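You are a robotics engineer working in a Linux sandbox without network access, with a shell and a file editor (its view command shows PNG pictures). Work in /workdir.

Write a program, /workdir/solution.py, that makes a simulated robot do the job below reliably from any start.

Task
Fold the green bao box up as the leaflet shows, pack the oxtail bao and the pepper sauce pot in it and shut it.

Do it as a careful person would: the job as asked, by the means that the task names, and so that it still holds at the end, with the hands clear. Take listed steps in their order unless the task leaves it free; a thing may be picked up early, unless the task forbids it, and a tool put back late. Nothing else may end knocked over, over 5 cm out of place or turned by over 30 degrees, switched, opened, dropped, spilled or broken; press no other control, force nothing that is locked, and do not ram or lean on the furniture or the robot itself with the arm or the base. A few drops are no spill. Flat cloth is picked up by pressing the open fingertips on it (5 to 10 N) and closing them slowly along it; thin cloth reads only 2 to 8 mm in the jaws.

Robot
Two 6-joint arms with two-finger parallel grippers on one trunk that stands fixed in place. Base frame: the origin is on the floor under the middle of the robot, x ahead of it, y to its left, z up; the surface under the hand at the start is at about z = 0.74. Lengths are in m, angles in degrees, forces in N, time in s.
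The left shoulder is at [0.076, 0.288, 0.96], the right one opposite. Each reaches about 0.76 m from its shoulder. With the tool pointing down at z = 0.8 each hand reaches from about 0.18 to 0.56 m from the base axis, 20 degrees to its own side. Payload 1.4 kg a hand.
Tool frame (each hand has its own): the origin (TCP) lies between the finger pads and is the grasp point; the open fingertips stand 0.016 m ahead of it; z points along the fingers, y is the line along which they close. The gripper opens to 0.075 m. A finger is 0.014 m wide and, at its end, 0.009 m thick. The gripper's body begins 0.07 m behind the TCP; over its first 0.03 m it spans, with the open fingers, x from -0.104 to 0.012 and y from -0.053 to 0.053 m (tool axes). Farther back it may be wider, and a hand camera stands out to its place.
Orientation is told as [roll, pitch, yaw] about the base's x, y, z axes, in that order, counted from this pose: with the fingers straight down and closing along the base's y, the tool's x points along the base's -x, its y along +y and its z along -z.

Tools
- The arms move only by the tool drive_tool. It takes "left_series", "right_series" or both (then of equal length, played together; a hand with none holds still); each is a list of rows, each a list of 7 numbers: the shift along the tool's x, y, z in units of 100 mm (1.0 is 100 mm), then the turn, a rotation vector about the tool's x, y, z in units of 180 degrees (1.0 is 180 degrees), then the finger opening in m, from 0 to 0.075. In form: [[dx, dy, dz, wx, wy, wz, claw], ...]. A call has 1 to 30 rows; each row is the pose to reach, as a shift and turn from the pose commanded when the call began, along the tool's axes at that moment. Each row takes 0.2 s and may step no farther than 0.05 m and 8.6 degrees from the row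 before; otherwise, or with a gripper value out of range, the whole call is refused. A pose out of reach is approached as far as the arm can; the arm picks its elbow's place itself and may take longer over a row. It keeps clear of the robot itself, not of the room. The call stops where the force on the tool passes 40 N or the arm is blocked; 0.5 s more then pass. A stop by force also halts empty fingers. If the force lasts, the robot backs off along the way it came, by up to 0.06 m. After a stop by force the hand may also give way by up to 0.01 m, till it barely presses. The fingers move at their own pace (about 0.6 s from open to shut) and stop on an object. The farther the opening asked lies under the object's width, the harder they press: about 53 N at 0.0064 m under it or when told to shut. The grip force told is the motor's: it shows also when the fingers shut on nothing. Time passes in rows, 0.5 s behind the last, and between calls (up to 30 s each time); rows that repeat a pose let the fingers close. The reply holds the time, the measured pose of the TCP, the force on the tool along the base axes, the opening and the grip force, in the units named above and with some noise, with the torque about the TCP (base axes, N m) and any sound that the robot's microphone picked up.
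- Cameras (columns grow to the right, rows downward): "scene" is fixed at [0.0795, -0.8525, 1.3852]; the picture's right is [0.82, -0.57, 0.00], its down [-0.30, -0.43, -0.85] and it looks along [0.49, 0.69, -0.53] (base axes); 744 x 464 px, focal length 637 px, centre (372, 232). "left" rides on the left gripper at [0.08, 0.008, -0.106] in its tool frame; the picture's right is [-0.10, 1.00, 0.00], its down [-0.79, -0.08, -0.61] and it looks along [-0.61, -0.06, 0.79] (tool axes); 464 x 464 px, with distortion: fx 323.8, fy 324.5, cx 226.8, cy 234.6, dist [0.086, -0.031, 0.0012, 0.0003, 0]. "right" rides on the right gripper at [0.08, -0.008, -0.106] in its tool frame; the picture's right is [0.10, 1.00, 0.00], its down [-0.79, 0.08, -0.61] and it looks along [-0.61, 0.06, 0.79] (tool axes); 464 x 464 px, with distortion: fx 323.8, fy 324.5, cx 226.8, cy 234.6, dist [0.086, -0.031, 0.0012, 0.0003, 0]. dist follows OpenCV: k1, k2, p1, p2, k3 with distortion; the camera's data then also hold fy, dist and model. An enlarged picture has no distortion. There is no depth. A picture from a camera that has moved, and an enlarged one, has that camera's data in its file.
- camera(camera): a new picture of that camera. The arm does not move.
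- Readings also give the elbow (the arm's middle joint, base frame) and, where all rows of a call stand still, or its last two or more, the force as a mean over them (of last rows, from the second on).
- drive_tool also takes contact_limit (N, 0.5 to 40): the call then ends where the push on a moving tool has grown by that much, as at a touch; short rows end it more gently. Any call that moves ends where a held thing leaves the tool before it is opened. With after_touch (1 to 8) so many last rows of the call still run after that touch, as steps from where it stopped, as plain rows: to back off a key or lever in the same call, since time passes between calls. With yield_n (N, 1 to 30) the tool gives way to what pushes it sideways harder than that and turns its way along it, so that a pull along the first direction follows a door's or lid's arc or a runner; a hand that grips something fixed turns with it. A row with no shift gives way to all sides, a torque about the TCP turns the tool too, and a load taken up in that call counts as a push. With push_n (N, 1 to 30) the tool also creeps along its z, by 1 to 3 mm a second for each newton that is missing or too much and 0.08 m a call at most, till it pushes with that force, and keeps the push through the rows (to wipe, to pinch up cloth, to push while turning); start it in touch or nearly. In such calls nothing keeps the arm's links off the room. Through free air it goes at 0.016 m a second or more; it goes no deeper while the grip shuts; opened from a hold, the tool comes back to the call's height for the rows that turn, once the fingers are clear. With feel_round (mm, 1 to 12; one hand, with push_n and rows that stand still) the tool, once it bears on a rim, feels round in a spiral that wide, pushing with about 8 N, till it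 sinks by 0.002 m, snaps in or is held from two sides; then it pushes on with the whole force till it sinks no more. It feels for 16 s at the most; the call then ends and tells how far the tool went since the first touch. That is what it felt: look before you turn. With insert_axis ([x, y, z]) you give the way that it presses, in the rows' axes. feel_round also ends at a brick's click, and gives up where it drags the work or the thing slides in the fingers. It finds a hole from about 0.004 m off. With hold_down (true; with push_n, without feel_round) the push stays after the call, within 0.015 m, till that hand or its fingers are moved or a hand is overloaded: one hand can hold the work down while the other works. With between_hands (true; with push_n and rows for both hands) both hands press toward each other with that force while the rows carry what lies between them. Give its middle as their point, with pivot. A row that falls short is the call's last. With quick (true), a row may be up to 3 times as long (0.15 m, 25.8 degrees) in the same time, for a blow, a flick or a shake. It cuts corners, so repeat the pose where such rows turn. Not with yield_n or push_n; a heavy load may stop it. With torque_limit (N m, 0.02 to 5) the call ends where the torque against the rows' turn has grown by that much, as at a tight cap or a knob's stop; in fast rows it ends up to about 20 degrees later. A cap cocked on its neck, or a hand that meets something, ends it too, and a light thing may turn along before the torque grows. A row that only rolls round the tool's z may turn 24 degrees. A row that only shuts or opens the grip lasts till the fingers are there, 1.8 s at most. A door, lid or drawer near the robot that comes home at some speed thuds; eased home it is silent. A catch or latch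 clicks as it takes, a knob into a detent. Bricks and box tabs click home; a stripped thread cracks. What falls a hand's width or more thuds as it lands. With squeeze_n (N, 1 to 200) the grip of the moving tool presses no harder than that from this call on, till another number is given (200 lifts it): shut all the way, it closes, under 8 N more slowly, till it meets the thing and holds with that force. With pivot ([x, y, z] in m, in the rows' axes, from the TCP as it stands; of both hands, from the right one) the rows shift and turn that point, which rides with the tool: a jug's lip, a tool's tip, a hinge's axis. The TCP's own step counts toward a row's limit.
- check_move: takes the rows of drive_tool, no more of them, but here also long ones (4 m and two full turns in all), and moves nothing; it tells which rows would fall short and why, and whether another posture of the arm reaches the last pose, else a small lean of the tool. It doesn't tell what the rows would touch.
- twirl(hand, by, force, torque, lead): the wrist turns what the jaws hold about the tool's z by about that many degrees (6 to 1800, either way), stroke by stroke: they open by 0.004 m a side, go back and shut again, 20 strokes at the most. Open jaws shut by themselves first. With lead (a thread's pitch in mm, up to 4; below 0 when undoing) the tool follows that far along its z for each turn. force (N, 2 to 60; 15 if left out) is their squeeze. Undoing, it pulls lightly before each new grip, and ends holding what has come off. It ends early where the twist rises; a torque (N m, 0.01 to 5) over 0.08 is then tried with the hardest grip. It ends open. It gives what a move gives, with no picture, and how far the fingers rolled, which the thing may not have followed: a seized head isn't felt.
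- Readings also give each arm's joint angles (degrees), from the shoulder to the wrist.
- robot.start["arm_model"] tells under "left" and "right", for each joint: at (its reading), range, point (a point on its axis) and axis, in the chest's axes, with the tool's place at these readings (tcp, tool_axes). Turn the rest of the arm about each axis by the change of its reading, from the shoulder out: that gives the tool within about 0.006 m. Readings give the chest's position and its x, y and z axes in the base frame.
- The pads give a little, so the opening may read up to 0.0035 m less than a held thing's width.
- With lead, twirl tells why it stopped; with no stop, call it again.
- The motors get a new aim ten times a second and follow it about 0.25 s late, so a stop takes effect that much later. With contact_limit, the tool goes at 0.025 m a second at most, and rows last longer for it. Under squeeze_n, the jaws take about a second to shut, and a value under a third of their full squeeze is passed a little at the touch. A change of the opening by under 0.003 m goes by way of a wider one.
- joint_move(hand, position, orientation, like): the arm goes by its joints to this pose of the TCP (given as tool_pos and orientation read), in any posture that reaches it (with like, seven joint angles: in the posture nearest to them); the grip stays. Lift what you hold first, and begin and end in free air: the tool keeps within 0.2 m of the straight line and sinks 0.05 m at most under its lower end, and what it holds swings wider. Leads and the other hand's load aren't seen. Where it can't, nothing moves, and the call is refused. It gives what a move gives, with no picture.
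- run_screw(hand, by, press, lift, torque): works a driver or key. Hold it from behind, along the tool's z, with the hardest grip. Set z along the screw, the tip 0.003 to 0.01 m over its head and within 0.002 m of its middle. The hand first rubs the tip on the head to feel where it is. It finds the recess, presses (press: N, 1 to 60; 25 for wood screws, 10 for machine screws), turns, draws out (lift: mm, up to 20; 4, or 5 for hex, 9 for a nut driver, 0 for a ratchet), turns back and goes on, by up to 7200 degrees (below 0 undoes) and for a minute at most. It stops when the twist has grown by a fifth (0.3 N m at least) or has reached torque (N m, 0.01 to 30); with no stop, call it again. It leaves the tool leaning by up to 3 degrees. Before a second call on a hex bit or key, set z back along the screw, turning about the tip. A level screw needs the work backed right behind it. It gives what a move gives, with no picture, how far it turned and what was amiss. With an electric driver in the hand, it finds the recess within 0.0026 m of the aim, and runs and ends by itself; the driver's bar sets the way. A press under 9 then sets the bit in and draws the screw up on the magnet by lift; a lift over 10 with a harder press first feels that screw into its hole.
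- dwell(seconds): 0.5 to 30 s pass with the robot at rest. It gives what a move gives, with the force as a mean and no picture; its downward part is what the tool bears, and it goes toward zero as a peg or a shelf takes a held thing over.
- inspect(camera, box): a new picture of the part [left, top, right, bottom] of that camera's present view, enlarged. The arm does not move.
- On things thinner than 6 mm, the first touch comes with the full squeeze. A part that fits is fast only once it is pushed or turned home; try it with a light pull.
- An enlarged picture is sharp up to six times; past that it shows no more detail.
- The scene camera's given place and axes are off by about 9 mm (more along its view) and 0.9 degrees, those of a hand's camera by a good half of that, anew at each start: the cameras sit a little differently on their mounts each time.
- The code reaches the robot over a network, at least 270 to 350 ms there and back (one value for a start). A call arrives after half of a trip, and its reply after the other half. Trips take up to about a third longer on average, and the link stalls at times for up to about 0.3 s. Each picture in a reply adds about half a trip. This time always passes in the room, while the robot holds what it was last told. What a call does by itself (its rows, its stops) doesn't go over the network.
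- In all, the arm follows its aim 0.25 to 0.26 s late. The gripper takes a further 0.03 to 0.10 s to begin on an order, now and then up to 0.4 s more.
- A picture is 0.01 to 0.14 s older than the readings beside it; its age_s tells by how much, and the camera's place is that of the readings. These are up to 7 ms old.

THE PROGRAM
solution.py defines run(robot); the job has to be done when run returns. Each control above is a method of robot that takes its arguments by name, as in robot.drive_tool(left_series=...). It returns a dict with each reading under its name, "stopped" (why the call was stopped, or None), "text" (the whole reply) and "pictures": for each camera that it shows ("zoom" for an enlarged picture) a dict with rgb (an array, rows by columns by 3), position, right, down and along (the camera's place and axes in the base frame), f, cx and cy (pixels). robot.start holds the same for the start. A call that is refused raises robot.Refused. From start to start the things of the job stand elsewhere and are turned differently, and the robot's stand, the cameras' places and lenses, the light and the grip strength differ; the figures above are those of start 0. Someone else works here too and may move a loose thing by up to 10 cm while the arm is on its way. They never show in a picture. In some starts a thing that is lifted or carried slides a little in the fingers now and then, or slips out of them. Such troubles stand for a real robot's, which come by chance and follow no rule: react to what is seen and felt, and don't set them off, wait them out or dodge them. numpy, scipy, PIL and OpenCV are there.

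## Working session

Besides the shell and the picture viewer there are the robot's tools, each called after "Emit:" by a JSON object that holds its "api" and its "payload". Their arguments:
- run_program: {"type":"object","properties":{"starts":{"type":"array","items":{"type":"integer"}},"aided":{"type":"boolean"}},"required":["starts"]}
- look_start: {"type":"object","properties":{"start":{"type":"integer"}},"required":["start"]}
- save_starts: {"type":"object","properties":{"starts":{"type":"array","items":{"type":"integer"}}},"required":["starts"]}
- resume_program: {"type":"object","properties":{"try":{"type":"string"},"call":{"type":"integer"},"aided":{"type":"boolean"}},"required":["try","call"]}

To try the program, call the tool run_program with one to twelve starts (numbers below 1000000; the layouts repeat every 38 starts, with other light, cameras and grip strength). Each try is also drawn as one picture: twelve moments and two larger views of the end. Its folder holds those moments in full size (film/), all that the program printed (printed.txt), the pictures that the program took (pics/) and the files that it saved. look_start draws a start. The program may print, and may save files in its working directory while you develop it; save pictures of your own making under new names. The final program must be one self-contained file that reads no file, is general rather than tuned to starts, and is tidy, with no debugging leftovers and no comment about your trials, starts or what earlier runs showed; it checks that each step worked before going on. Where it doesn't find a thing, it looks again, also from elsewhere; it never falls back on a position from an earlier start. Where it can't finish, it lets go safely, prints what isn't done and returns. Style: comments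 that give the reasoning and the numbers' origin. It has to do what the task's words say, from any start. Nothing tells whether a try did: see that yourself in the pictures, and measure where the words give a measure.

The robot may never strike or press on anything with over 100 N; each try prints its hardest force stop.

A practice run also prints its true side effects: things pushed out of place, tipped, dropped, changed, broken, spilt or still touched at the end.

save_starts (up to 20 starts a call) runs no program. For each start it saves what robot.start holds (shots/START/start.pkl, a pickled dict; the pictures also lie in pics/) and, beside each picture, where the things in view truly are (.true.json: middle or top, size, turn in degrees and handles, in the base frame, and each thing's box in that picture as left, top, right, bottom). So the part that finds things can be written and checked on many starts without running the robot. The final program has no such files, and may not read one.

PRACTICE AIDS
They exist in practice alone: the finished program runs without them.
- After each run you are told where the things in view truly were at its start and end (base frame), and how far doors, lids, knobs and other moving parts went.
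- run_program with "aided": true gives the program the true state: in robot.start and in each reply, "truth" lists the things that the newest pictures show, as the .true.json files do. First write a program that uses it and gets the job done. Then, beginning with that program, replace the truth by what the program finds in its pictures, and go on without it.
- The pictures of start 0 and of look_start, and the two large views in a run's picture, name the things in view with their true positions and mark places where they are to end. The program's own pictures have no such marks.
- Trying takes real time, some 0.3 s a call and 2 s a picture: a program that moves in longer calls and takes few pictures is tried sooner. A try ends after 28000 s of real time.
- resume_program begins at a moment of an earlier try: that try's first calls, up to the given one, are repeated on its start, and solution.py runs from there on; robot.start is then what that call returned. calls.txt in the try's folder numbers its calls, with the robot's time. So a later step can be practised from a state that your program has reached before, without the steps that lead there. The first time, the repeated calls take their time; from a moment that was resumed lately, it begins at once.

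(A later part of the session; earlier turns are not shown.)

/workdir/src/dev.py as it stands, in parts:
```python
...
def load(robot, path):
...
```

```bash
cd /workdir; cat src/walls.py src/ears.py src/g1.py src/g2.py src/g3.py src/f1.py; cat show.sh build.py; cat body.py clear.py
```

```text
BACK_KEYS = [(45, 0.085, 0, 0, 76), (65, 0.065, 10, 20, 62), (85, 0.058, 20, 15, 60),
             (100, 0.055, 25, 5, 60), (120, 0.052, 28, -5, 55), (145, 0.052, 25, -20, 45)]


def behind_back(rig, arm, a, y=0.066, push=0.0):
    r, *angles = keyed(BACK_KEYS, a)
    return press(rig, arm, {"back": a}, "back", (0.056 + r, arm.sign * y), angles, push=push * panel_frames({"back": a})["back"][:3, 2])


def on_wing(rig, arm, back, wing, twist, out=0.050, grip=None, lid=0):
    name = arm.side + " wing"
    frame = panel_frames({"back": back, "lid": lid, name: wing})[name]
    return Aim(rig.box @ frame @ pose(grasp_axes(arm, twist, 0, 90), (0.186, arm.sign * (0.0825 + out), 0)), grip)


def crack_wing(rig):
    Lh, Rh = rig.left, rig.right
    rig.move({Lh: touch(rig.box, Lh, [0.15, 0.17, 0.1], -UP, (0, -5, 0))})
    up = hold(rig, Rh, 0.108, -0.02, 0.0, 20, (90, -33, 0)); st(rig, 'held', Rh)
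    hook(rig, Lh, np.array([0.18, 0.0825, 0]), (0, 1, 0), 0.0583, 50, (0, -5, -5), 4)
    rig.move({Rh: up})


def raise_back(rig):
    Lh, Rh = rig.left, rig.right
    up = hold(rig, Rh, -0.04, -0.06, 0.0, 20, (90, -38, -20)); st(rig, 'held', Rh)
    w = rig.folds['left wing']
    rig.settle({Lh: [on_wing(rig, Lh, 0, 45, 0, 0.11, 0.02), on_wing(rig, Lh, 0, w + 4, 0, 0.09, 0.02)]}); st(rig, 'before', Lh)
    rig.move({Lh: on_wing(rig, Lh, 0, w + 7, 0, 0.048)}, step=0.012); st(rig, 'round', Lh)
    rig.move({Lh: on_wing(rig, Lh, 0, w + 7, 0, 0.048, 0.0)}, hold=5, squeeze_n=35); st(rig, 'pinched', Lh)
    for k in ((30, 30, 5), (60, 28, 22), (90, 25, 42), (115, 25, 50)):
        rig.move({Lh: on_wing(rig, Lh, *k, 0.048)}, step=0.015, hold=1); st(rig, 'back %d' % k[0], Lh)
    for k in ((90, 10, 48), (88, -15, 48), (86, -32, 48), (80, 0, 40), (60, 5, 28)):
        rig.move({Lh: on_wing(rig, Lh, *k, 0.048)}, step=0.015, hold=1); st(rig, 'wing %d' % k[1], Lh)
    rig.move({Lh: on_wing(rig, Lh, 60, 5, 28, grip=0.03)}, hold=2, squeeze_n=200); st(rig, 'open', Lh)
    rig.move({Lh: on_wing(rig, Lh, 60, 10, 28, 0.1)}); st(rig, 'off', Lh)
    rig.move({Rh: up}); see(rig); save(rig, 'back1')


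def overfold_back(rig):
    Lh, Rh = rig.left, rig.right
    a = rig.folds['back'] - 10
    rig.move({Lh: Aim(pose(None, (0.02, 0.04, 0)) @ behind_back(rig, Lh, a, 0.175).target, 0.0)})
    up = hold(rig, Rh, -0.0, -0.2, 0.075, 20, (90, -38, 0)); st(rig, 'held', Rh)
    rig.settle({Lh: behind_back(rig, Lh, a, 0.175)}); st(rig, 'entry', Lh)
    rig.move({Lh: behind_back(rig, Lh, a)}); st(rig, 'under', Lh)
    rig.move({Lh: [behind_back(rig, Lh, x, push=np.interp(x, [100, 152], [1, 7])) for x in steps(a, 152)]}, hold=1); st(rig, 'over', Lh)
    rig.robot.dwell(seconds=5)
    rig.move({Lh: [behind_back(rig, Lh, x) for x in steps(152, 68)]}); st(rig, 'eased', Lh)
    rig.move({Lh: behind_back(rig, Lh, 68, 0.19), Rh: up})
def fold_front(rig):
    Lh, Rh = rig.left, rig.right
    rig.move({Lh: beside(rig, Lh), Rh: beside(rig, Rh)})
    up = hold(rig, Lh, -0.010, 0.03, 0.045, 20, (90, -38, -4), high=0.13); st(rig, 'held', Lh)
    rig.move({Rh: touch(rig.box, Rh, [-0.125, -0.12, 0.08], -UP, (90, -25, 0))})
    hook(rig, Rh, np.array([-0.056, -0.04, 0]), (-1, 0, 0), 0.0663, 70, (90, -22, 6), 6)
    rig.move({Rh: touch(rig.box, Rh, [-0.125, -0.06, 0.02], -UP, (90, -20, -10))})
    rig.move({Lh: up}); a = see(rig, True)['front'] - 12
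    up = hold(rig, Lh, 0.0, 0.2, 0.075, 20, high=0.13); st(rig, 'held', Lh)

    def f(a, push=0):
        normal = panel_frames({"front": a})["front"][:3, 2]
        angles = keyed([(15, 90, -15, -15), (60, 90, -15, -12), (150, 90, -15, -8)], a)
        return press(rig, Rh, {"front": a}, "front", (-0.056 - 0.050, -0.04), angles, push=push * normal)
    rig.move({Rh: [f(x, np.interp(x, [100, 150], [1, 6])) for x in steps(a, 150)]}, hold=1); st(rig, 'over', Rh)
    rig.robot.dwell(seconds=5)
    rig.move({Rh: [f(x) for x in steps(150, 68)] + [touch(rig.box, Rh, [-0.1, -0.06, 0.12], -UP, (90, -15, 0))]}); st(rig, 'eased', Rh)
    rig.move({Lh: up + [beside(rig, Lh)], Rh: beside(rig, Rh)})


def grip_front(rig, arm, force=18):
    frame = rig.box @ panel_frames(rig.folds)["front"]
    spot = apply(inv(rig.box) @ frame, [-0.056 - 0.055, arm.sign * 0.063, 0])
    R = ry(rig.folds["front"] - 90) @ grasp_axes(arm, 90, -37, 0)

    def f(lift, grip, N=0):
        return Aim(rig.box @ pose(R, spot - lift * R[:, 2]), grip, -N * UP, (0, 0, 0))
    rig.settle({arm: [f(0.09, 0.035), f(0.045, 0.035)]}, squeeze_n=200)
    rig.move({arm: f(0, 0.035)}, step=0.015)
    rig.move({arm: f(0, 0.0)}, hold=3)
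    rig.move({arm: f(0, 0.0, force)}, step=0.012); st(rig, 'gripped', arm)
    return [f(0, 0.0), f(0, 0.035), f(0, 0.035), f(0, 0.035), f(0.09, 0.035)]


def ear_aim(rig, arm, wall, a, z, r, angles, push=0.0, **more):
    """The aim that holds an ear at this angle with the corner of a fingertip."""
    name = "%s %s ear" % (arm.side, wall)
    far = 1 if wall == "back" else -1
    folds = {wall: rig.folds[wall], name: a}
    normal = panel_frames(folds)[name][:3, 2]
    return press(rig, arm, folds, name, (far * (0.056 + z), arm.sign * (0.0886 + r)), angles, push=push * normal, **more)


def moved(aim, box, shift, grip=None):
    return Aim(pose(None, box[:3, :3] @ shift) @ aim.target, aim.grip if grip is None else grip)


def start_back_ear(rig, arm, a, **more):
    return ear_aim(rig, arm, "back", a, 0.032, 0.040, keyed([(0, 0, 0, 64), (90, 10, -4, 70)], a), **more)


def finish_back_ear(rig, arm, a, **more):
    angles = keyed([(45, 90, -38, -18, 14), (110, 90, -36, -14, 10), (160, 90, -28, -20, 10)], a)
    return ear_aim(rig, arm, "back", a, np.interp(a, [60, 130], [0.034, 0.028]), 0.036, angles, **more)


def on_front_ear(rig, arm, a, **more):
    r = np.interp(a, [40, 90], [0.040, 0.033])
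    width = np.interp(a, [30, 75, 110, 145, 163], [0.0, 0.055, 0.050, 0.027, 0.012])
    return ear_aim(rig, arm, "front", a, 0.032, r, (90, -48, 0), width=width, finger=arm.sign, **more)


def fold_back_ear(rig, arm):
    s = arm.sign
    f = lambda a, **k: start_back_ear(rig, arm, a, **k)
    rig.settle({arm: [moved(f(-20), rig.box, [0, s * 0.07, 0.03]), moved(f(-20), rig.box, [0, s * 0.035, 0])]})
    rig.move({arm: f(-20)}); st(rig, 'behind', arm)
    rig.move({arm: [f(x, push=0.5) for x in steps(-20, 92, 12)]}, hold=1); st(rig, 'started', arm)
    rig.move({arm: [f(70), moved(f(45), rig.box, [0, s * 0.02, 0]), moved(f(45), rig.box, [-0.01, s * 0.07, 0.03])]})
    f = lambda a, **k: finish_back_ear(rig, arm, a, **k)
    rig.settle({arm: [moved(f(25), rig.box, [-0.02, s * 0.06, 0.03]), moved(f(25), rig.box, [0, s * 0.02, 0])]}); st(rig, 'again', arm)
    for a, b in ((25, 110), (110, 160)):
        rig.move({arm: [f(x, push=0.5) for x in steps(a, b, 12)]}, hold=1); st(rig, 'ear %d' % b, arm)
    rig.move({arm: [f(x) for x in steps(160, 70, 15)] + [moved(f(70), rig.box, [-0.01, s * 0.05, 0.02])]}); st(rig, 'eased', arm)


def fold_front_ear(rig, arm):
    s = arm.sign
    f = lambda a, **k: on_front_ear(rig, arm, a, **k)
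    rig.settle({arm: [moved(f(-18), rig.box, [0.02, s * 0.06, 0.05]), moved(f(-18), rig.box, [0, s * 0.04, 0])]})
    rig.move({arm: f(-18)}); st(rig, 'behind', arm)
    for a, b in ((-18, 110), (110, 163)):
        rig.move({arm: [f(x, push=0.5) for x in steps(a, b, 12)]}, hold=2); st(rig, 'ear %d' % b, arm)
    rig.move({arm: [f(x) for x in steps(163, 80, 15)] + [moved(f(80), rig.box, [0, s * 0.05, 0.04])]}); st(rig, 'eased', arm)


ROLL_PATH = [(0.245, 0.010, 0, -5, 20), (0.205, 0.011, 0, -5, 22), (0.178, 0.017, 0, -10, 30), (0.169, 0.036, 0, -20, 30),
             (0.151, 0.061, 0, -35, 25), (0.127, 0.078, 0.02, -40, 25), (0.098, 0.086, 0.04, -40, 25),
             (0.071, 0.084, 0.042, -40, 22), (0.046, 0.076, 0.044, -40, 15), (0.042, 0.055, 0.044, -40, 8), (0.046, 0.032, 0.040, -40, 3)]


def roll_aim(rig, arm, y, z, width, pitch, roll):
    s = arm.sign
    return touch(rig.box, arm, [0.008, s * y, z], [0, -s, 0], (0, pitch, roll), width=width, finger=-s)


def roll_side(rig, arm):
    s = arm.sign
    hook(rig, arm, np.array([0.0, s * 0.160, 0]), (0, s, 0), 0.0674, 75, (0, -5, -6), 4)
    aims = [roll_aim(rig, arm, *k) for k in ROLL_PATH]
    rig.settle({arm: aims[0]})
    rig.move({arm: aims[1:]}, step=0.012, hold=1); st(rig, 'rolled', arm)


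def astride(rig, arm, w, z=0.032, roll=0, down=0, y=0.092, pitch=-40, x=0.008):
    R = grasp_axes(arm, 0, pitch, roll)
    return Aim(rig.box @ pose(R, np.array([x, arm.sign * (y - max(w, 0.007) / 2), z]) - R[:, 2] * TIP), w, -UP * down, (0.012, 0, -0.07))


def nudge_back(rig, arm):
    f = lambda a, y=0.088, p=0: press(rig, arm, {"back": a}, "lid", (0.156, arm.sign * y), (-6, 0, 68), push=(-p, 0, 0))
    rig.settle({arm: [f(80, 0.19), f(50, 0.17)]})
    rig.move({arm: [f(50)] + [f(a, p=0.5) for a in steps(50, 93)]}, hold=1); st(rig, 'nudged', arm)
    rig.move({arm: [f(72), f(72, 0.18), beside(rig, arm)]}); st(rig, 'off', arm)
def drag2(rig, box, goal, N=10):
    spots = {arm: np.array([0.0, arm.sign * 0.19, 0]) for arm in rig.arms.values()}
    def f(arm, B, z, push=(0, 0, 0)):
        p = apply(B, spots[arm] + [0, 0, z])
        return Aim(pose(grasp_axes(arm, 0, -5, 0), p - grasp_axes(arm, 0, -5, 0) @ [0, 0, TIP]), 0.0, push)
    rig.settle({a: [f(a, box, 0.09), f(a, box, 0.012)] for a in spots}, squeeze_n=200)
    rig.move({a: f(a, box, -0.003) for a in spots}, step=0.008)
    rig.move({a: f(a, box, 0.001, (0, 0, -N)) for a in spots}, step=0.01, hold=1); st(rig, 'pressed', *spots)
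    way = {a: apply(goal, spots[a]) - apply(box, spots[a]) for a in spots}
    push = {a: np.array([0, 0, -N]) + 0.35 * N * way[a] / max(np.linalg.norm(way[a]), 0.01) for a in spots}
    rig.move({a: [f(a, blend(box, goal, s), 0.001, push[a]) for s in np.linspace(0, 1, 6)] for a in spots}, step=0.01, turn=5, hold=1); st(rig, 'dragged', *spots)
    rig.move({a: [pose(None, (0, 0, z)) @ a.pose for z in (0.0, 0.015, 0.09)] for a in spots}); st(rig, 'up', *spots)

def run(robot):
    rig, d = load(robot, '031_start0/cal'); Lh, Rh = rig.left, rig.right
    rig.robot.camera(camera='scene'); st(rig, 'begin')
    goal = pose(rz(20), (0.375, 0, TABLE + CARD / 2))
    for _ in range(2):
        d, a = gap(tbox(rig), goal)
        if d < 0.01 and a < 3: break
        drag2(rig, tbox(rig), goal)
    save(rig, 'placed')
    rest(rig, Rh)
    up = hold(rig, Lh, tbox(rig), 0.025, 0.015, 0.045, 22); st(rig, 'held', Lh)
    carry(rig, Rh, tbox(rig), np.array([-0.056, -0.035, 0]), (-1, 0, 0), 0.0663, 75, (90, -10, 0), 5)
    rig.move({Lh: up})
    up = hold(rig, Lh, tbox(rig), 0.0, 0.2, 0.075, 20, 40); st(rig, 'held', Lh)
    keys = [(15, 90, -15, -15), (60, 90, -15, -10), (145, 90, -15, 0)]
    sw = lambda a, b: sweep(rig, Rh, tbox(rig), {}, 'front', (-0.056 - 0.052, -0.04), a, b, keys)
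    rig.move({Rh: sw(20, 145)}, hold=1); st(rig, 'over', Rh); zoom(rig, 'over')
    rig.robot.dwell(seconds=5)
    rig.move({Rh: sw(145, 55)}, hold=1); st(rig, 'back', Rh)
    rig.move({Rh: touch(tbox(rig), Rh, [-0.12, -0.06, 0.12], [0, 0, -1], (60, -15, 0)), Lh: up})
    rest(rig, Lh, Rh)
    zoom(rig, 'front'); save(rig, 'front')
@guarded
def run(robot):
    rig, d = load(robot, '051_start0/ears'); Lh, Rh = rig.left, rig.right
    see(rig, True); st(rig, 'begin', Rh); HIDE.extend(['right', 'wing'])
    P = d['up'][0]['target']; Q = pose(None, (0.03, 0, 0)) @ P
    rig.move({Rh: [Aim(P, 0.0, -UP * 1), Aim(Q, 0.0, (2, 0, -1)), Aim(Q, 0.0, -UP * 18, (0, 0, 0))]}, step=0.01, hold=1); see(rig); st(rig, 'moved', Rh)
    quiet(True); roll_side(rig, Lh); quiet(False); see(rig, True)
    g = lambda w, z, down=0: astride(rig, Lh, w, z, down=down, pitch=-52, x=0.036)
    def do(tag, path, **k):
        rig.move({Lh: path}, step=0.01, **dict(dict(hold=3), **k)); st(rig, tag, Lh)
    do('30mm', [g(0.03, 0.032)])
    do('20mm', [g(0.02, 0.02)])
    for N in (5, 12, 18, 25):
        do('down%d' % N, [g(0.02, 0.016, N)])
    do('12mm', [g(0.012, 0.016, 25)])
    do('8mm', [g(0.008, 0.016, 25)])
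    do('4mm', [g(0.004, 0.016, 25)])
    do('ease', [g(0.004, 0.018, 3)])
    do('open', [g(0.03, 0.022)]); zoom(rig, 'end')
def hook2(rig, arm, hinge, out, length, top, angles, N, down, land, pull):
    out, box = np.array(out, float), rig.box
    def f(a, r=length, z=0.0, push=0, down=0):
        along = out * np.cos(np.radians(a)) + UP * np.sin(np.radians(a))
        return touch(box, arm, hinge + along * r + UP * z, -out - UP, angles, -unit(along + out) * push - UP * down)
    A = f(0); o = []
    def rec(): o.append('%.1f,%.1f F%d,%d' % (*(apply(inv(box) @ arm.pose, A.at) * 1000)[[0, 2]], *np.round(box[:3, :3].T @ arm.force)[[0, 2]]))
    clear = length + land
    try:
        rig.settle({arm: [f(0, clear, 0.03), f(0, clear, 0.007)]}, squeeze_n=200); rec()
        rig.move({arm: [f(0, clear, -0.001), f(0, clear, -0.001, 0, down)]}, step=0.005, hold=1); rec()
        if pull: rig.move({arm: f(0, length, -0.001, -pull, down)}, step=0.008, hold=2); rec()
        rig.move({arm: f(0, length, -0.001, N + 2, down)}, step=0.008, hold=1); rec()
        rig.move({arm: [f(a, push=N) for a in steps(0, top)[1:]]}, hold=1); rec()
    finally: L(N, down, land, pull, ' | '.join(o), 'angle', rig.robot.known['front wall']['now'])
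    rig.move({arm: [f(top, length + 0.015), f(top, length + 0.025, 0.01)]}, hold=1)

@guarded
def run(robot):
    rig, d = load(robot, '041_start0/walls'); Lh, Rh = rig.left, rig.right
    see(rig, True)
    H = lambda: hold(rig, Lh, -0.010, 0.03, 0.045, 20, (90, -38, -4), high=0.13)
    H(); st(rig, 'held', Lh)
    rig.move({Rh: touch(rig.box, Rh, [-0.125, -0.12, 0.08], -UP, (90, -25, 0))})
    for k in range(3):
        for N, down, land, pull in ((6, 4, -0.005, 2.5), (6, 6, -0.005, 3.5), (6, 4, 0.002, 0), (6, 3, 0.003, 0)):
            see(rig, 'front wall' not in truth(rig.robot.last))
            try: hook2(rig, Rh, np.array([-0.056, -0.04, 0]), (-1, 0, 0), 0.0663, 9, (90, -22, 6), N, down, land, pull)
            except Failure: rig.move({Rh: pose(None, UP * 0.03) @ Rh.pose}); H()
        st(rig, 'round')
def run(robot):
    rig = Rig(Spy(robot)); Lh, Rh = rig.left, rig.right; rig.gauge = np.eye(4)
    v = View(robot.start['pictures']['scene']); rig.scene = (v, v.told); t0 = truth(robot.start)
    box = survey(rig, true_box(robot.start))
    rest(rig, Lh, Rh)
    rig.robot.camera(camera='scene'); rig.gauge = box @ inv(true_box(rig.robot.last)); t0.update(truth(rig.robot.last))
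    b, p = t0['oxtail bao'], t0['pepper sauce pot']
    shift(rig, Lh, apply(rig.gauge, b['centre']), (b['yaw'] + 90) % 180 - 90, (0.42, 0.50), 0.008)
    shift(rig, Rh, apply(rig.gauge, p['centre']), 0, (0.36, -0.43), 0.008)
    rest(rig, Lh, Rh)
    goal = pose(rz(20), (0.375, 0, box[2, 3]))
    for _ in range(3):
        d, a = gap(tbox(rig), goal)
        if d < 0.01 and a < 3: break
        drag(rig, Rh, tbox(rig), goal)
    box = survey(rig, tbox(rig))
    rest(rig, Lh, Rh)
    rig.robot.camera(camera='scene'); rig.gauge = box @ inv(true_box(rig.robot.last)); L(rig.gauge)
    st(rig, 'ready', Lh, Rh)
    save(rig, 'cal')
#!/bin/bash
# show.sh cols height : log of the last run, and its snapshots tiled into v/a.png
cd /workdir; R=$(ls -d runs/*|tail -1); echo $R; cut -c1-230 $R/log.txt $R/printed.txt
rm -f v/a.png; if ls $R/s_* >/dev/null 2>&1; then python3 tile.py ${1:-3} ${2:-330} $R/s_*; fi
import sys
src=''.join(open(f'/workdir/src/{n}.py').read()+'\n\n' for n in sys.argv[1:])
open('/workdir/solution.py','w').write(src.rstrip()+'\n')
compile(src,'solution.py','exec')
"""offline collision model + drawing"""
from offline import *
globals().update(load_src('base','model','vision0','arm','calib','fold'))
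from scipy.spatial import ConvexHull
np.set_printoptions(precision=3,suppress=True,linewidth=200)
START = pickle.load(open('/workdir/shots/0/start.pkl','rb'))
ARMS = {s: Arm(START, s) for s in SIDES}
def boxv(x0,x1,y0,y1,z0,z1): return np.array([[x,y,z] for x in (x0,x1) for y in (y0,y1) for z in (z0,z1)])
def cyl(a,b,r,n=10):
    a,b=np.array(a,float),np.array(b,float); d=unit(b-a); u=unit(np.cross(d,[.3,.5,.8])); v=np.cross(d,u)
    t=np.arange(n)*2*np.pi/n; c=r*(np.outer(np.cos(t),u)+np.outer(np.sin(t),v))
    return np.r_[a+c,b+c]
def hand_parts(side,w):
    P={}
    for s in (1,-1):
        P['finger%+d'%s]=np.array([[x,s*(w/2+y),0.016] for x in (-.007,.007) for y in (0,.009)]+[[x,s*(w/2+y),-0.058] for x in (-.074,.007) for y in (0,.022)])
    h=max(0.042,w/2+0.022)
    P['body']=boxv(-.100,.012,-h,h,-.09,-.058)
    P['motor']=cyl((-.044,0,-.09),(-.044,0,-.2),.031)
    cy=0.008 if side=='left' else -0.008
    P['camera']=boxv(.066,.102,cy-.014,cy+.014,-.128,-.092)
    P['stalk']=cyl((-.02,0,-.12),(.08,cy,-.112),.006,4)
    return P
def arm_parts(arm,q):
    T,p,ax=arm.forward(q); P={}
    c=apply(T,[-.044,0,0]); z=T[:3,2]; foot=c+z*((p[4]-c)@z); out=unit(p[4]-foot)
    P['j6']=cyl(foot+out*.03,foot+out*.088,.031)
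    P['j5']=cyl(p[3]-ax[3]*.037,p[3]+ax[3]*.037,.033)
    P['link']=cyl(p[3],foot+out*.04,.028)
    f=unit(p[3]-p[2]); up=np.cross(f,ax[2]); up*=np.sign(up@(p[2]-p[1]))
    P['fore']=cyl(p[2]+up*.05+f*.02,p[3],.036)
    P['elbow']=cyl(p[2]-ax[2]*.045,p[2]+ax[2]*.045,.04)
    P['upper']=cyl(p[1],p[2],.036)
    return P
def all_parts(side,T,w,q=None):
    a=ARMS[side]; q=a.inverse(T,a.zero) if q is None else q
    P={n:apply(T,v) for n,v in hand_parts(side,w).items()}; P.update(arm_parts(a,q)); return P
def draw_parts(im,P,proj,col):
    for v in P.values():
        cv2.polylines(im,[cv2.convexHull(np.round(proj(v)).astype(np.int32))],True,col,1,cv2.LINE_AA)
if __name__=='__main__':
    ims=[]
    for k in (0,12,3):
        st=pickle.load(open(f'shots/{k}/start.pkl','rb')); v=View(st['pictures']['scene']); im=cv2.resize(v.rgb[...,::-1],None,fx=2,fy=2,interpolation=cv2.INTER_CUBIC)
        im=np.clip(255*(im/255.)**.6,0,255).astype(np.uint8)
        for s in SIDES:
            a=Arm(st,s); P={n:apply(a.read,x) for n,x in hand_parts(s,a.width).items()}; P.update(arm_parts(a,a.q))
            draw_parts(im,P,lambda X:v.pixels(apply(inv(v.told),X))*2+.5,(0,0,255) if s=='right' else (255,0,0))
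        ims.append(im[:620,:900] if k!=3 else im[300:920,300:1200])
    cv2.imwrite('v/a.png',np.hstack(ims[::2]))
"""offline clearance of hand/arm against the card, table and other arm"""
from body import *
def panel_points(step=0.005):
    out={}
    for i,n in enumerate(NAMES):
        o=PANELS[n][3]; lo,hi=o.min(0),o.max(0)
        g=np.array([[x,y] for x in np.arange(lo[0]+step/2,hi[0],step*1.6) for y in np.arange(lo[1]+step/2,hi[1],step*1.6)]).reshape(-1,2)
        g=g[inside(o,g)] if len(g) else g
        out[n]=np.r_[np.c_[g,np.zeros(len(g))],RIM_POINT[RIM_PANEL==i],np.c_[o,np.zeros(len(o))]]
    return out
PP=panel_points()
def card_points(folds,box=np.eye(4)):
    fr=panel_frames(folds); P=[apply(box@fr[n],PP[n]) for n in NAMES]
    return np.vstack(P), np.concatenate([[i]*len(p) for i,p in enumerate(P)])
_H={}
def hulls(side,w,cut=0.015):
    key=(side,round(w,4),cut)
    if key not in _H:
        P=hand_parts(side,w)
        for k in ('finger+1','finger-1'):
            v=P[k].copy(); t=cut/0.074
            v[:4]=v[:4]+(v[4:]-v[:4])*t; P['tip'+k[-2:]]=np.r_[P[k][:4],v[:4]]; P[k]=v
        _H[key]={n:(np.unique(np.round(ConvexHull(v).equations,6),axis=0),v) for n,v in P.items()}
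    return _H[key]
def sd(eq,Q): return (Q@eq[:,:3].T+eq[:,3]).max(1)
def clearance(side,T,w,pts,arm=True,q=None):
    """part -> (mm, what). T in base frame; pts=(points,labels) in base frame"""
    P,lab=pts; Q=apply(inv(T),P); out={}
    for n,(eq,v) in hulls(side,w).items():
        d=sd(eq,Q); k=d.argmin(); z=apply(T,v)[:,2].min()-TABLE
        out[n]=(d[k]*1000-.8,NAMES[lab[k]]) if d[k]<z else (z*1000,'table')
    if arm:
        a=ARMS[side]; q=a.inverse(T,a.zero) if q is None else q
        for n,v in arm_parts(a,q).items():
            if n in('elbow','upper'): continue
            d=sd(ConvexHull(v).equations,P); k=d.argmin(); z=v[:,2].min()-TABLE
            out[n]=(d[k]*1000-.8,NAMES[lab[k]]) if d[k]<z else (z*1000,'table')
    return out
def worst(c,names=None):
    n=min((k for k in c if (k in names if names else not k.startswith(('tip','finger')))),key=lambda k:c[k][0]); return '%s-%s %.0f'%(n,c[n][1],c[n][0])
def report(side,T,w,folds,box,tag=''):
    c=clearance(side,T,w,card_points(folds,box))
    print(tag,'| m %.0f |'%ARMS[side].margin(T),worst(c,('tip+1','tip-1')),'|',worst(c,('finger+1','finger-1')),'|',worst(c))
def dense(v,n=3):
    h=ConvexHull(v); out=[v]
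    for s in h.simplices:
        for a,b in ((0,1),(1,2),(0,2)): out.append(v[s[a]]+np.linspace(0,1,n+2)[1:-1,None]*(v[s[b]]-v[s[a]]))
    return np.vstack(out)
def between(Tl,wl,Tr,wr):
    A=all_parts('left',Tl,wl); B=all_parts('right',Tr,wr); best=(1,'')
    EA={n:ConvexHull(v).equations for n,v in A.items()}; EB={n:ConvexHull(v).equations for n,v in B.items()}
    DA={n:dense(v) for n,v in A.items()}; DB={n:dense(v) for n,v in B.items()}
    for a in A:
        for b in B:
            d=min(sd(EA[a],DB[b]).min(),sd(EB[b],DA[a]).min())
            if d<best[0]: best=(d,a+'-'+b)
    return '%s %.0f'%(best[1],best[0]*1000)
def boxat(x=0.35,y=0,h=0): return pose(rz(h),(x,y,TABLE+CARD/2))
def sketch(items,folds,box,size=420,span=0.56):
    """three orthographic views; items=[(side,T,w)]"""
    ims=[]; fr=panel_frames(folds); c=box[:3,3]
    for R,o in ((np.array([[0,-1,0],[-1,0,0]]),[0.03,0,0]),(np.array([[0,-1,0],[0,0,-1]]),[0,0,0.2]),(np.array([[1,0,0],[0,0,-1]]),[0,0,0.2])):
        im=np.full((size,size,3),255,np.uint8); pr=lambda X:(X-c-o)@R.T*size/span+size/2
        for n in NAMES:
            cv2.polylines(im,[np.round(pr(apply(box@fr[n],np.c_[PANELS[n][3],np.zeros(len(PANELS[n][3]))]))).astype(np.int32)],True,(0,140,0),1,cv2.LINE_AA)
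        for s,T,w in items: draw_parts(im,{k:v for k,v in all_parts(s,T,w).items() if k not in('elbow','upper','fore')},pr,(0,0,220) if s=='right' else (220,0,0))
        ims.append(im)
    return np.hstack(ims)
```

```bash
cd /workdir
ls v pics runs/054_start0 runs/054_start0/film | head -80; cat runs/054_start0/log.txt; python3 -c "
import json,glob
f=glob.glob('shots/0/pics/*scene*.true.json')+glob.glob('shots/0/*scene*.true.json')
print(f)
for t in json.load(open(f[0])): print(t)
"
```

```text
pics:

runs/054_start0:
calls.txt
film
film.png
log.txt
pics
printed.txt
s_261_end.png
solution.py

runs/054_start0/film:
00_534s.png
01_534s.png
02_539s.png
03_539s.png
04_539s.png
05_539s.png
06_568s.png
07_568s.png
08_568s.png
09_568s.png
10_596s.png
11_596s.png

v:
a.png
all.png
leaf.png
rect0.png
resume left off by [0.0004, 0.3455]
resume right off by [0.0014, 0.4178]
#237 begin r [-63, -58, 38] F [0, -1, 18] w 1.3 53.1 bw=85 fw=84 lfe=89 llw=3 rbe=72 rfe=88 box [378, -9] 0.0
#238 moved r [-64, -58, 38] F [0, 0, 15] w 1.3 52.9 bw=83 fw=82 lfe=89 box [412, -9] 0.9
   #248 drive_tool stopped in row 4 (left hand): the held thing left the tool; the commanded pose is now the measured one {'stopped in row 4 (left hand)': 'the held thing left the tool; the commanded pose is now the measured one'}
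#249 30mm l [23, 78, 37] F [-2, 2, 4] w 29.8 8.5 bw=77 fw=81 lbe=92 lfe=92 liw=118 low=91 box [425, -15] -1.6
   #250 drive_tool stopped in row 4 (left hand): the held thing left the tool; the commanded pose is now the measured one {'stopped in row 4 (left hand)': 'the held thing left the tool; the commanded pose is now the measured one'}
#251 20mm l [25, 83, 37] F [-4, 2, 8] w 20.6 6.5 bw=78 fw=80 lbe=90 lfe=90 liw=118 low=90 box [430, -18] -1.8
#252 down5 l [26, 83, 32] F [-2, 2, 10] w 21.0 6.1 bw=78 fw=80 lbe=91 lfe=91 liw=117 low=90 box [430, -19] -2.2
#253 down12 l [24, 83, 23] F [-1, 1, 12] w 21.4 9.3 bw=79 fw=80 lbe=90 lfe=90 liw=117 low=90 box [430, -18] -1.8
#254 down18 l [22, 84, 20] F [1, -1, 16] w 20.6 5.9 bw=80 fw=80 lbe=90 lfe=90 liw=116 low=90 box [430, -18] -1.8
#255 down25 l [19, 87, 16] F [0, -1, 21] w 20.3 4.0 bw=80 fw=80 lbe=90 lfe=89 liw=114 low=90 box [430, -19] -2.2
#256 12mm l [19, 90, 15] F [2, 0, 20] w 12.3 2.7 bw=81 fw=81 lbe=90 lfe=90 liw=117 low=90 box [429, -18] -2.2
#257 8mm l [19, 92, 16] F [1, -1, 21] w 8.2 10.4 bw=81 fw=81 lbe=90 lfe=90 liw=118 low=90 box [429, -19] -2.3 TILT 1
#258 4mm l [19, 93, 15] F [1, -1, 21] w 6.0 16.5 bw=82 fw=82 lbe=90 lfe=90 liw=118 low=90 box [429, -19] -2.1 TILT 1
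#259 ease l [24, 90, 20] F [-1, 0, 2] w 5.9 15.8 bw=82 fw=82 lbe=90 lfe=90 liw=117 low=90 box [426, -17] -1.9
#260 open l [22, 82, 24] F [1, -1, -1] w 29.9 0.5 bw=82 fw=81 lbe=89 lfe=89 liw=110 low=90 box [426, -17] -1.6
['shots/0/pics/000_scene.true.json']
time_s
things
```

View /workdir/start0/pics/000_scene.png

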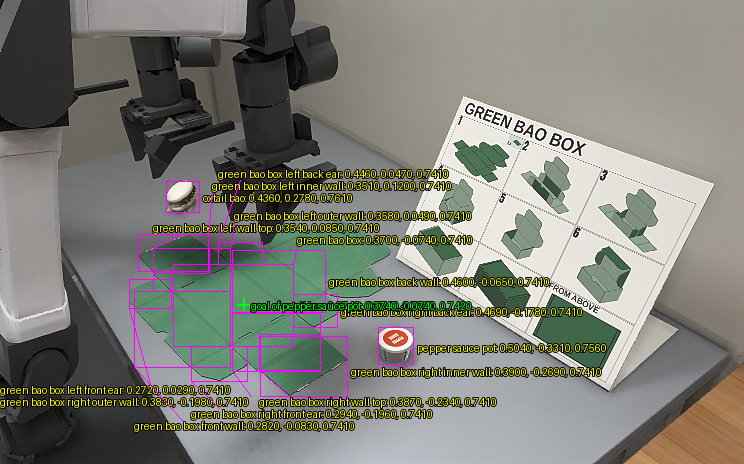

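```bash
cd /workdir; python3 -c "
import json,glob
for t in json.load(open('shots/0/pics/000_scene.true.json'))['things']: print(t)
"
```

```text
{'name': 'green bao box', 'centre': [0.37, -0.074, 0.741], 'size': [0.181, 0.112, 0.002], 'yaw': -84.0, 'tilt': 0, 'foot_top_z': [0.74, 0.742], 'box': [173, 264, 293, 346]}
{'name': 'oxtail bao', 'centre': [0.436, 0.278, 0.761], 'size': [0.081, 0.053, 0.042], 'yaw': 51.0, 'tilt': 0, 'foot_top_z': [0.74, 0.782], 'box': [166, 181, 199, 212]}
{'name': 'green bao box inside', 'top': [0.374, -0.074, 0.742], 'size': [0.142, 0.086], 'yaw': -84.0}
{'name': 'pepper sauce pot', 'centre': [0.504, -0.331, 0.756], 'size': [0.05, 0.05, 0.033], 'yaw': -177.0, 'tilt': 0, 'foot_top_z': [0.74, 0.773], 'box': [378, 327, 413, 364]}
{'name': 'green bao box left wall top', 'centre': [0.354, 0.085, 0.741], 'moves': 'turns', 'axis': [0.99, 0.1, 0.0], 'pivot': [0.354, 0.083, 0.741], 'now': 0.0, 'shut_open': [90.0, 0.0], 'box': [153, 248, 209, 273]}
{'name': 'green bao box left outer wall', 'centre': [0.358, 0.049, 0.741], 'moves': 'turns', 'axis': [0.99, 0.1, 0.0], 'pivot': [0.361, 0.016, 0.741], 'now': -0.0, 'shut_open': [90.0, 0.0], 'box': [153, 248, 230, 291]}
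{'name': 'green bao box left inner wall', 'centre': [0.351, 0.12, 0.741], 'handles': [[0.348, 0.145, 0.741]], 'moves': 'turns', 'axis': [0.99, 0.1, 0.0], 'pivot': [0.354, 0.087, 0.741], 'now': 0.0, 'shut_open': [90.0, 0.0], 'box': [138, 234, 208, 271]}
{'name': 'green bao box left front ear', 'centre': [0.272, 0.029, 0.741], 'handles': [[0.273, 0.049, 0.741]], 'moves': 'turns', 'axis': [0.99, 0.1, 0.0], 'pivot': [0.272, 0.004, 0.741], 'now': -0.0, 'shut_open': [90.0, 0.0], 'box': [129, 279, 171, 308]}
{'name': 'green bao box left back ear', 'centre': [0.446, 0.047, 0.741], 'handles': [[0.441, 0.066, 0.741]], 'moves': 'turns', 'axis': [0.99, 0.1, 0.0], 'pivot': [0.451, 0.023, 0.741], 'now': 0.0, 'shut_open': [90.0, 0.0], 'box': [218, 242, 262, 264]}
{'name': 'green bao box right wall top', 'centre': [0.387, -0.234, 0.741], 'moves': 'turns', 'axis': [-0.99, -0.1, 0.0], 'pivot': [0.386, -0.231, 0.741], 'now': 0.0, 'shut_open': [90.0, 0.0], 'box': [259, 334, 320, 370]}
{'name': 'green bao box right inner wall', 'centre': [0.39, -0.269, 0.741], 'handles': [[0.393, -0.294, 0.741]], 'moves': 'turns', 'axis': [-0.99, -0.1, 0.0], 'pivot': [0.387, -0.236, 0.741], 'now': 0.0, 'shut_open': [90.0, 0.0], 'box': [260, 336, 347, 396]}
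{'name': 'green bao box right outer wall', 'centre': [0.383, -0.198, 0.741], 'moves': 'turns', 'axis': [-0.99, -0.1, 0.0], 'pivot': [0.38, -0.165, 0.741], 'now': -0.0, 'shut_open': [90.0, 0.0], 'box': [232, 313, 320, 371]}
{'name': 'green bao box right front ear', 'centre': [0.294, -0.196, 0.741], 'handles': [[0.3, -0.215, 0.741]], 'moves': 'turns', 'axis': [-0.99, -0.1, 0.0], 'pivot': [0.29, -0.171, 0.741], 'now': -0.0, 'shut_open': [90.0, 0.0], 'box': [191, 346, 247, 381]}
{'name': 'green bao box front wall', 'centre': [0.282, -0.083, 0.741], 'moves': 'turns', 'axis': [-0.1, 0.99, 0.0], 'pivot': [0.315, -0.08, 0.741], 'now': 0.0, 'shut_open': [90.0, 0.0], 'box': [134, 291, 230, 367]}
{'name': 'green bao box right back ear', 'centre': [0.469, -0.178, 0.741], 'handles': [[0.467, -0.198, 0.741]], 'moves': 'turns', 'axis': [-0.99, -0.1, 0.0], 'pivot': [0.469, -0.153, 0.741], 'now': 0.0, 'shut_open': [90.0, 0.0], 'box': [293, 294, 337, 327]}
{'name': 'green bao box back wall', 'centre': [0.46, -0.065, 0.741], 'moves': 'turns', 'axis': [0.1, -0.99, 0.0], 'pivot': [0.426, -0.069, 0.741], 'now': -0.0, 'shut_open': [90.0, 0.0], 'box': [232, 250, 325, 312]}
```

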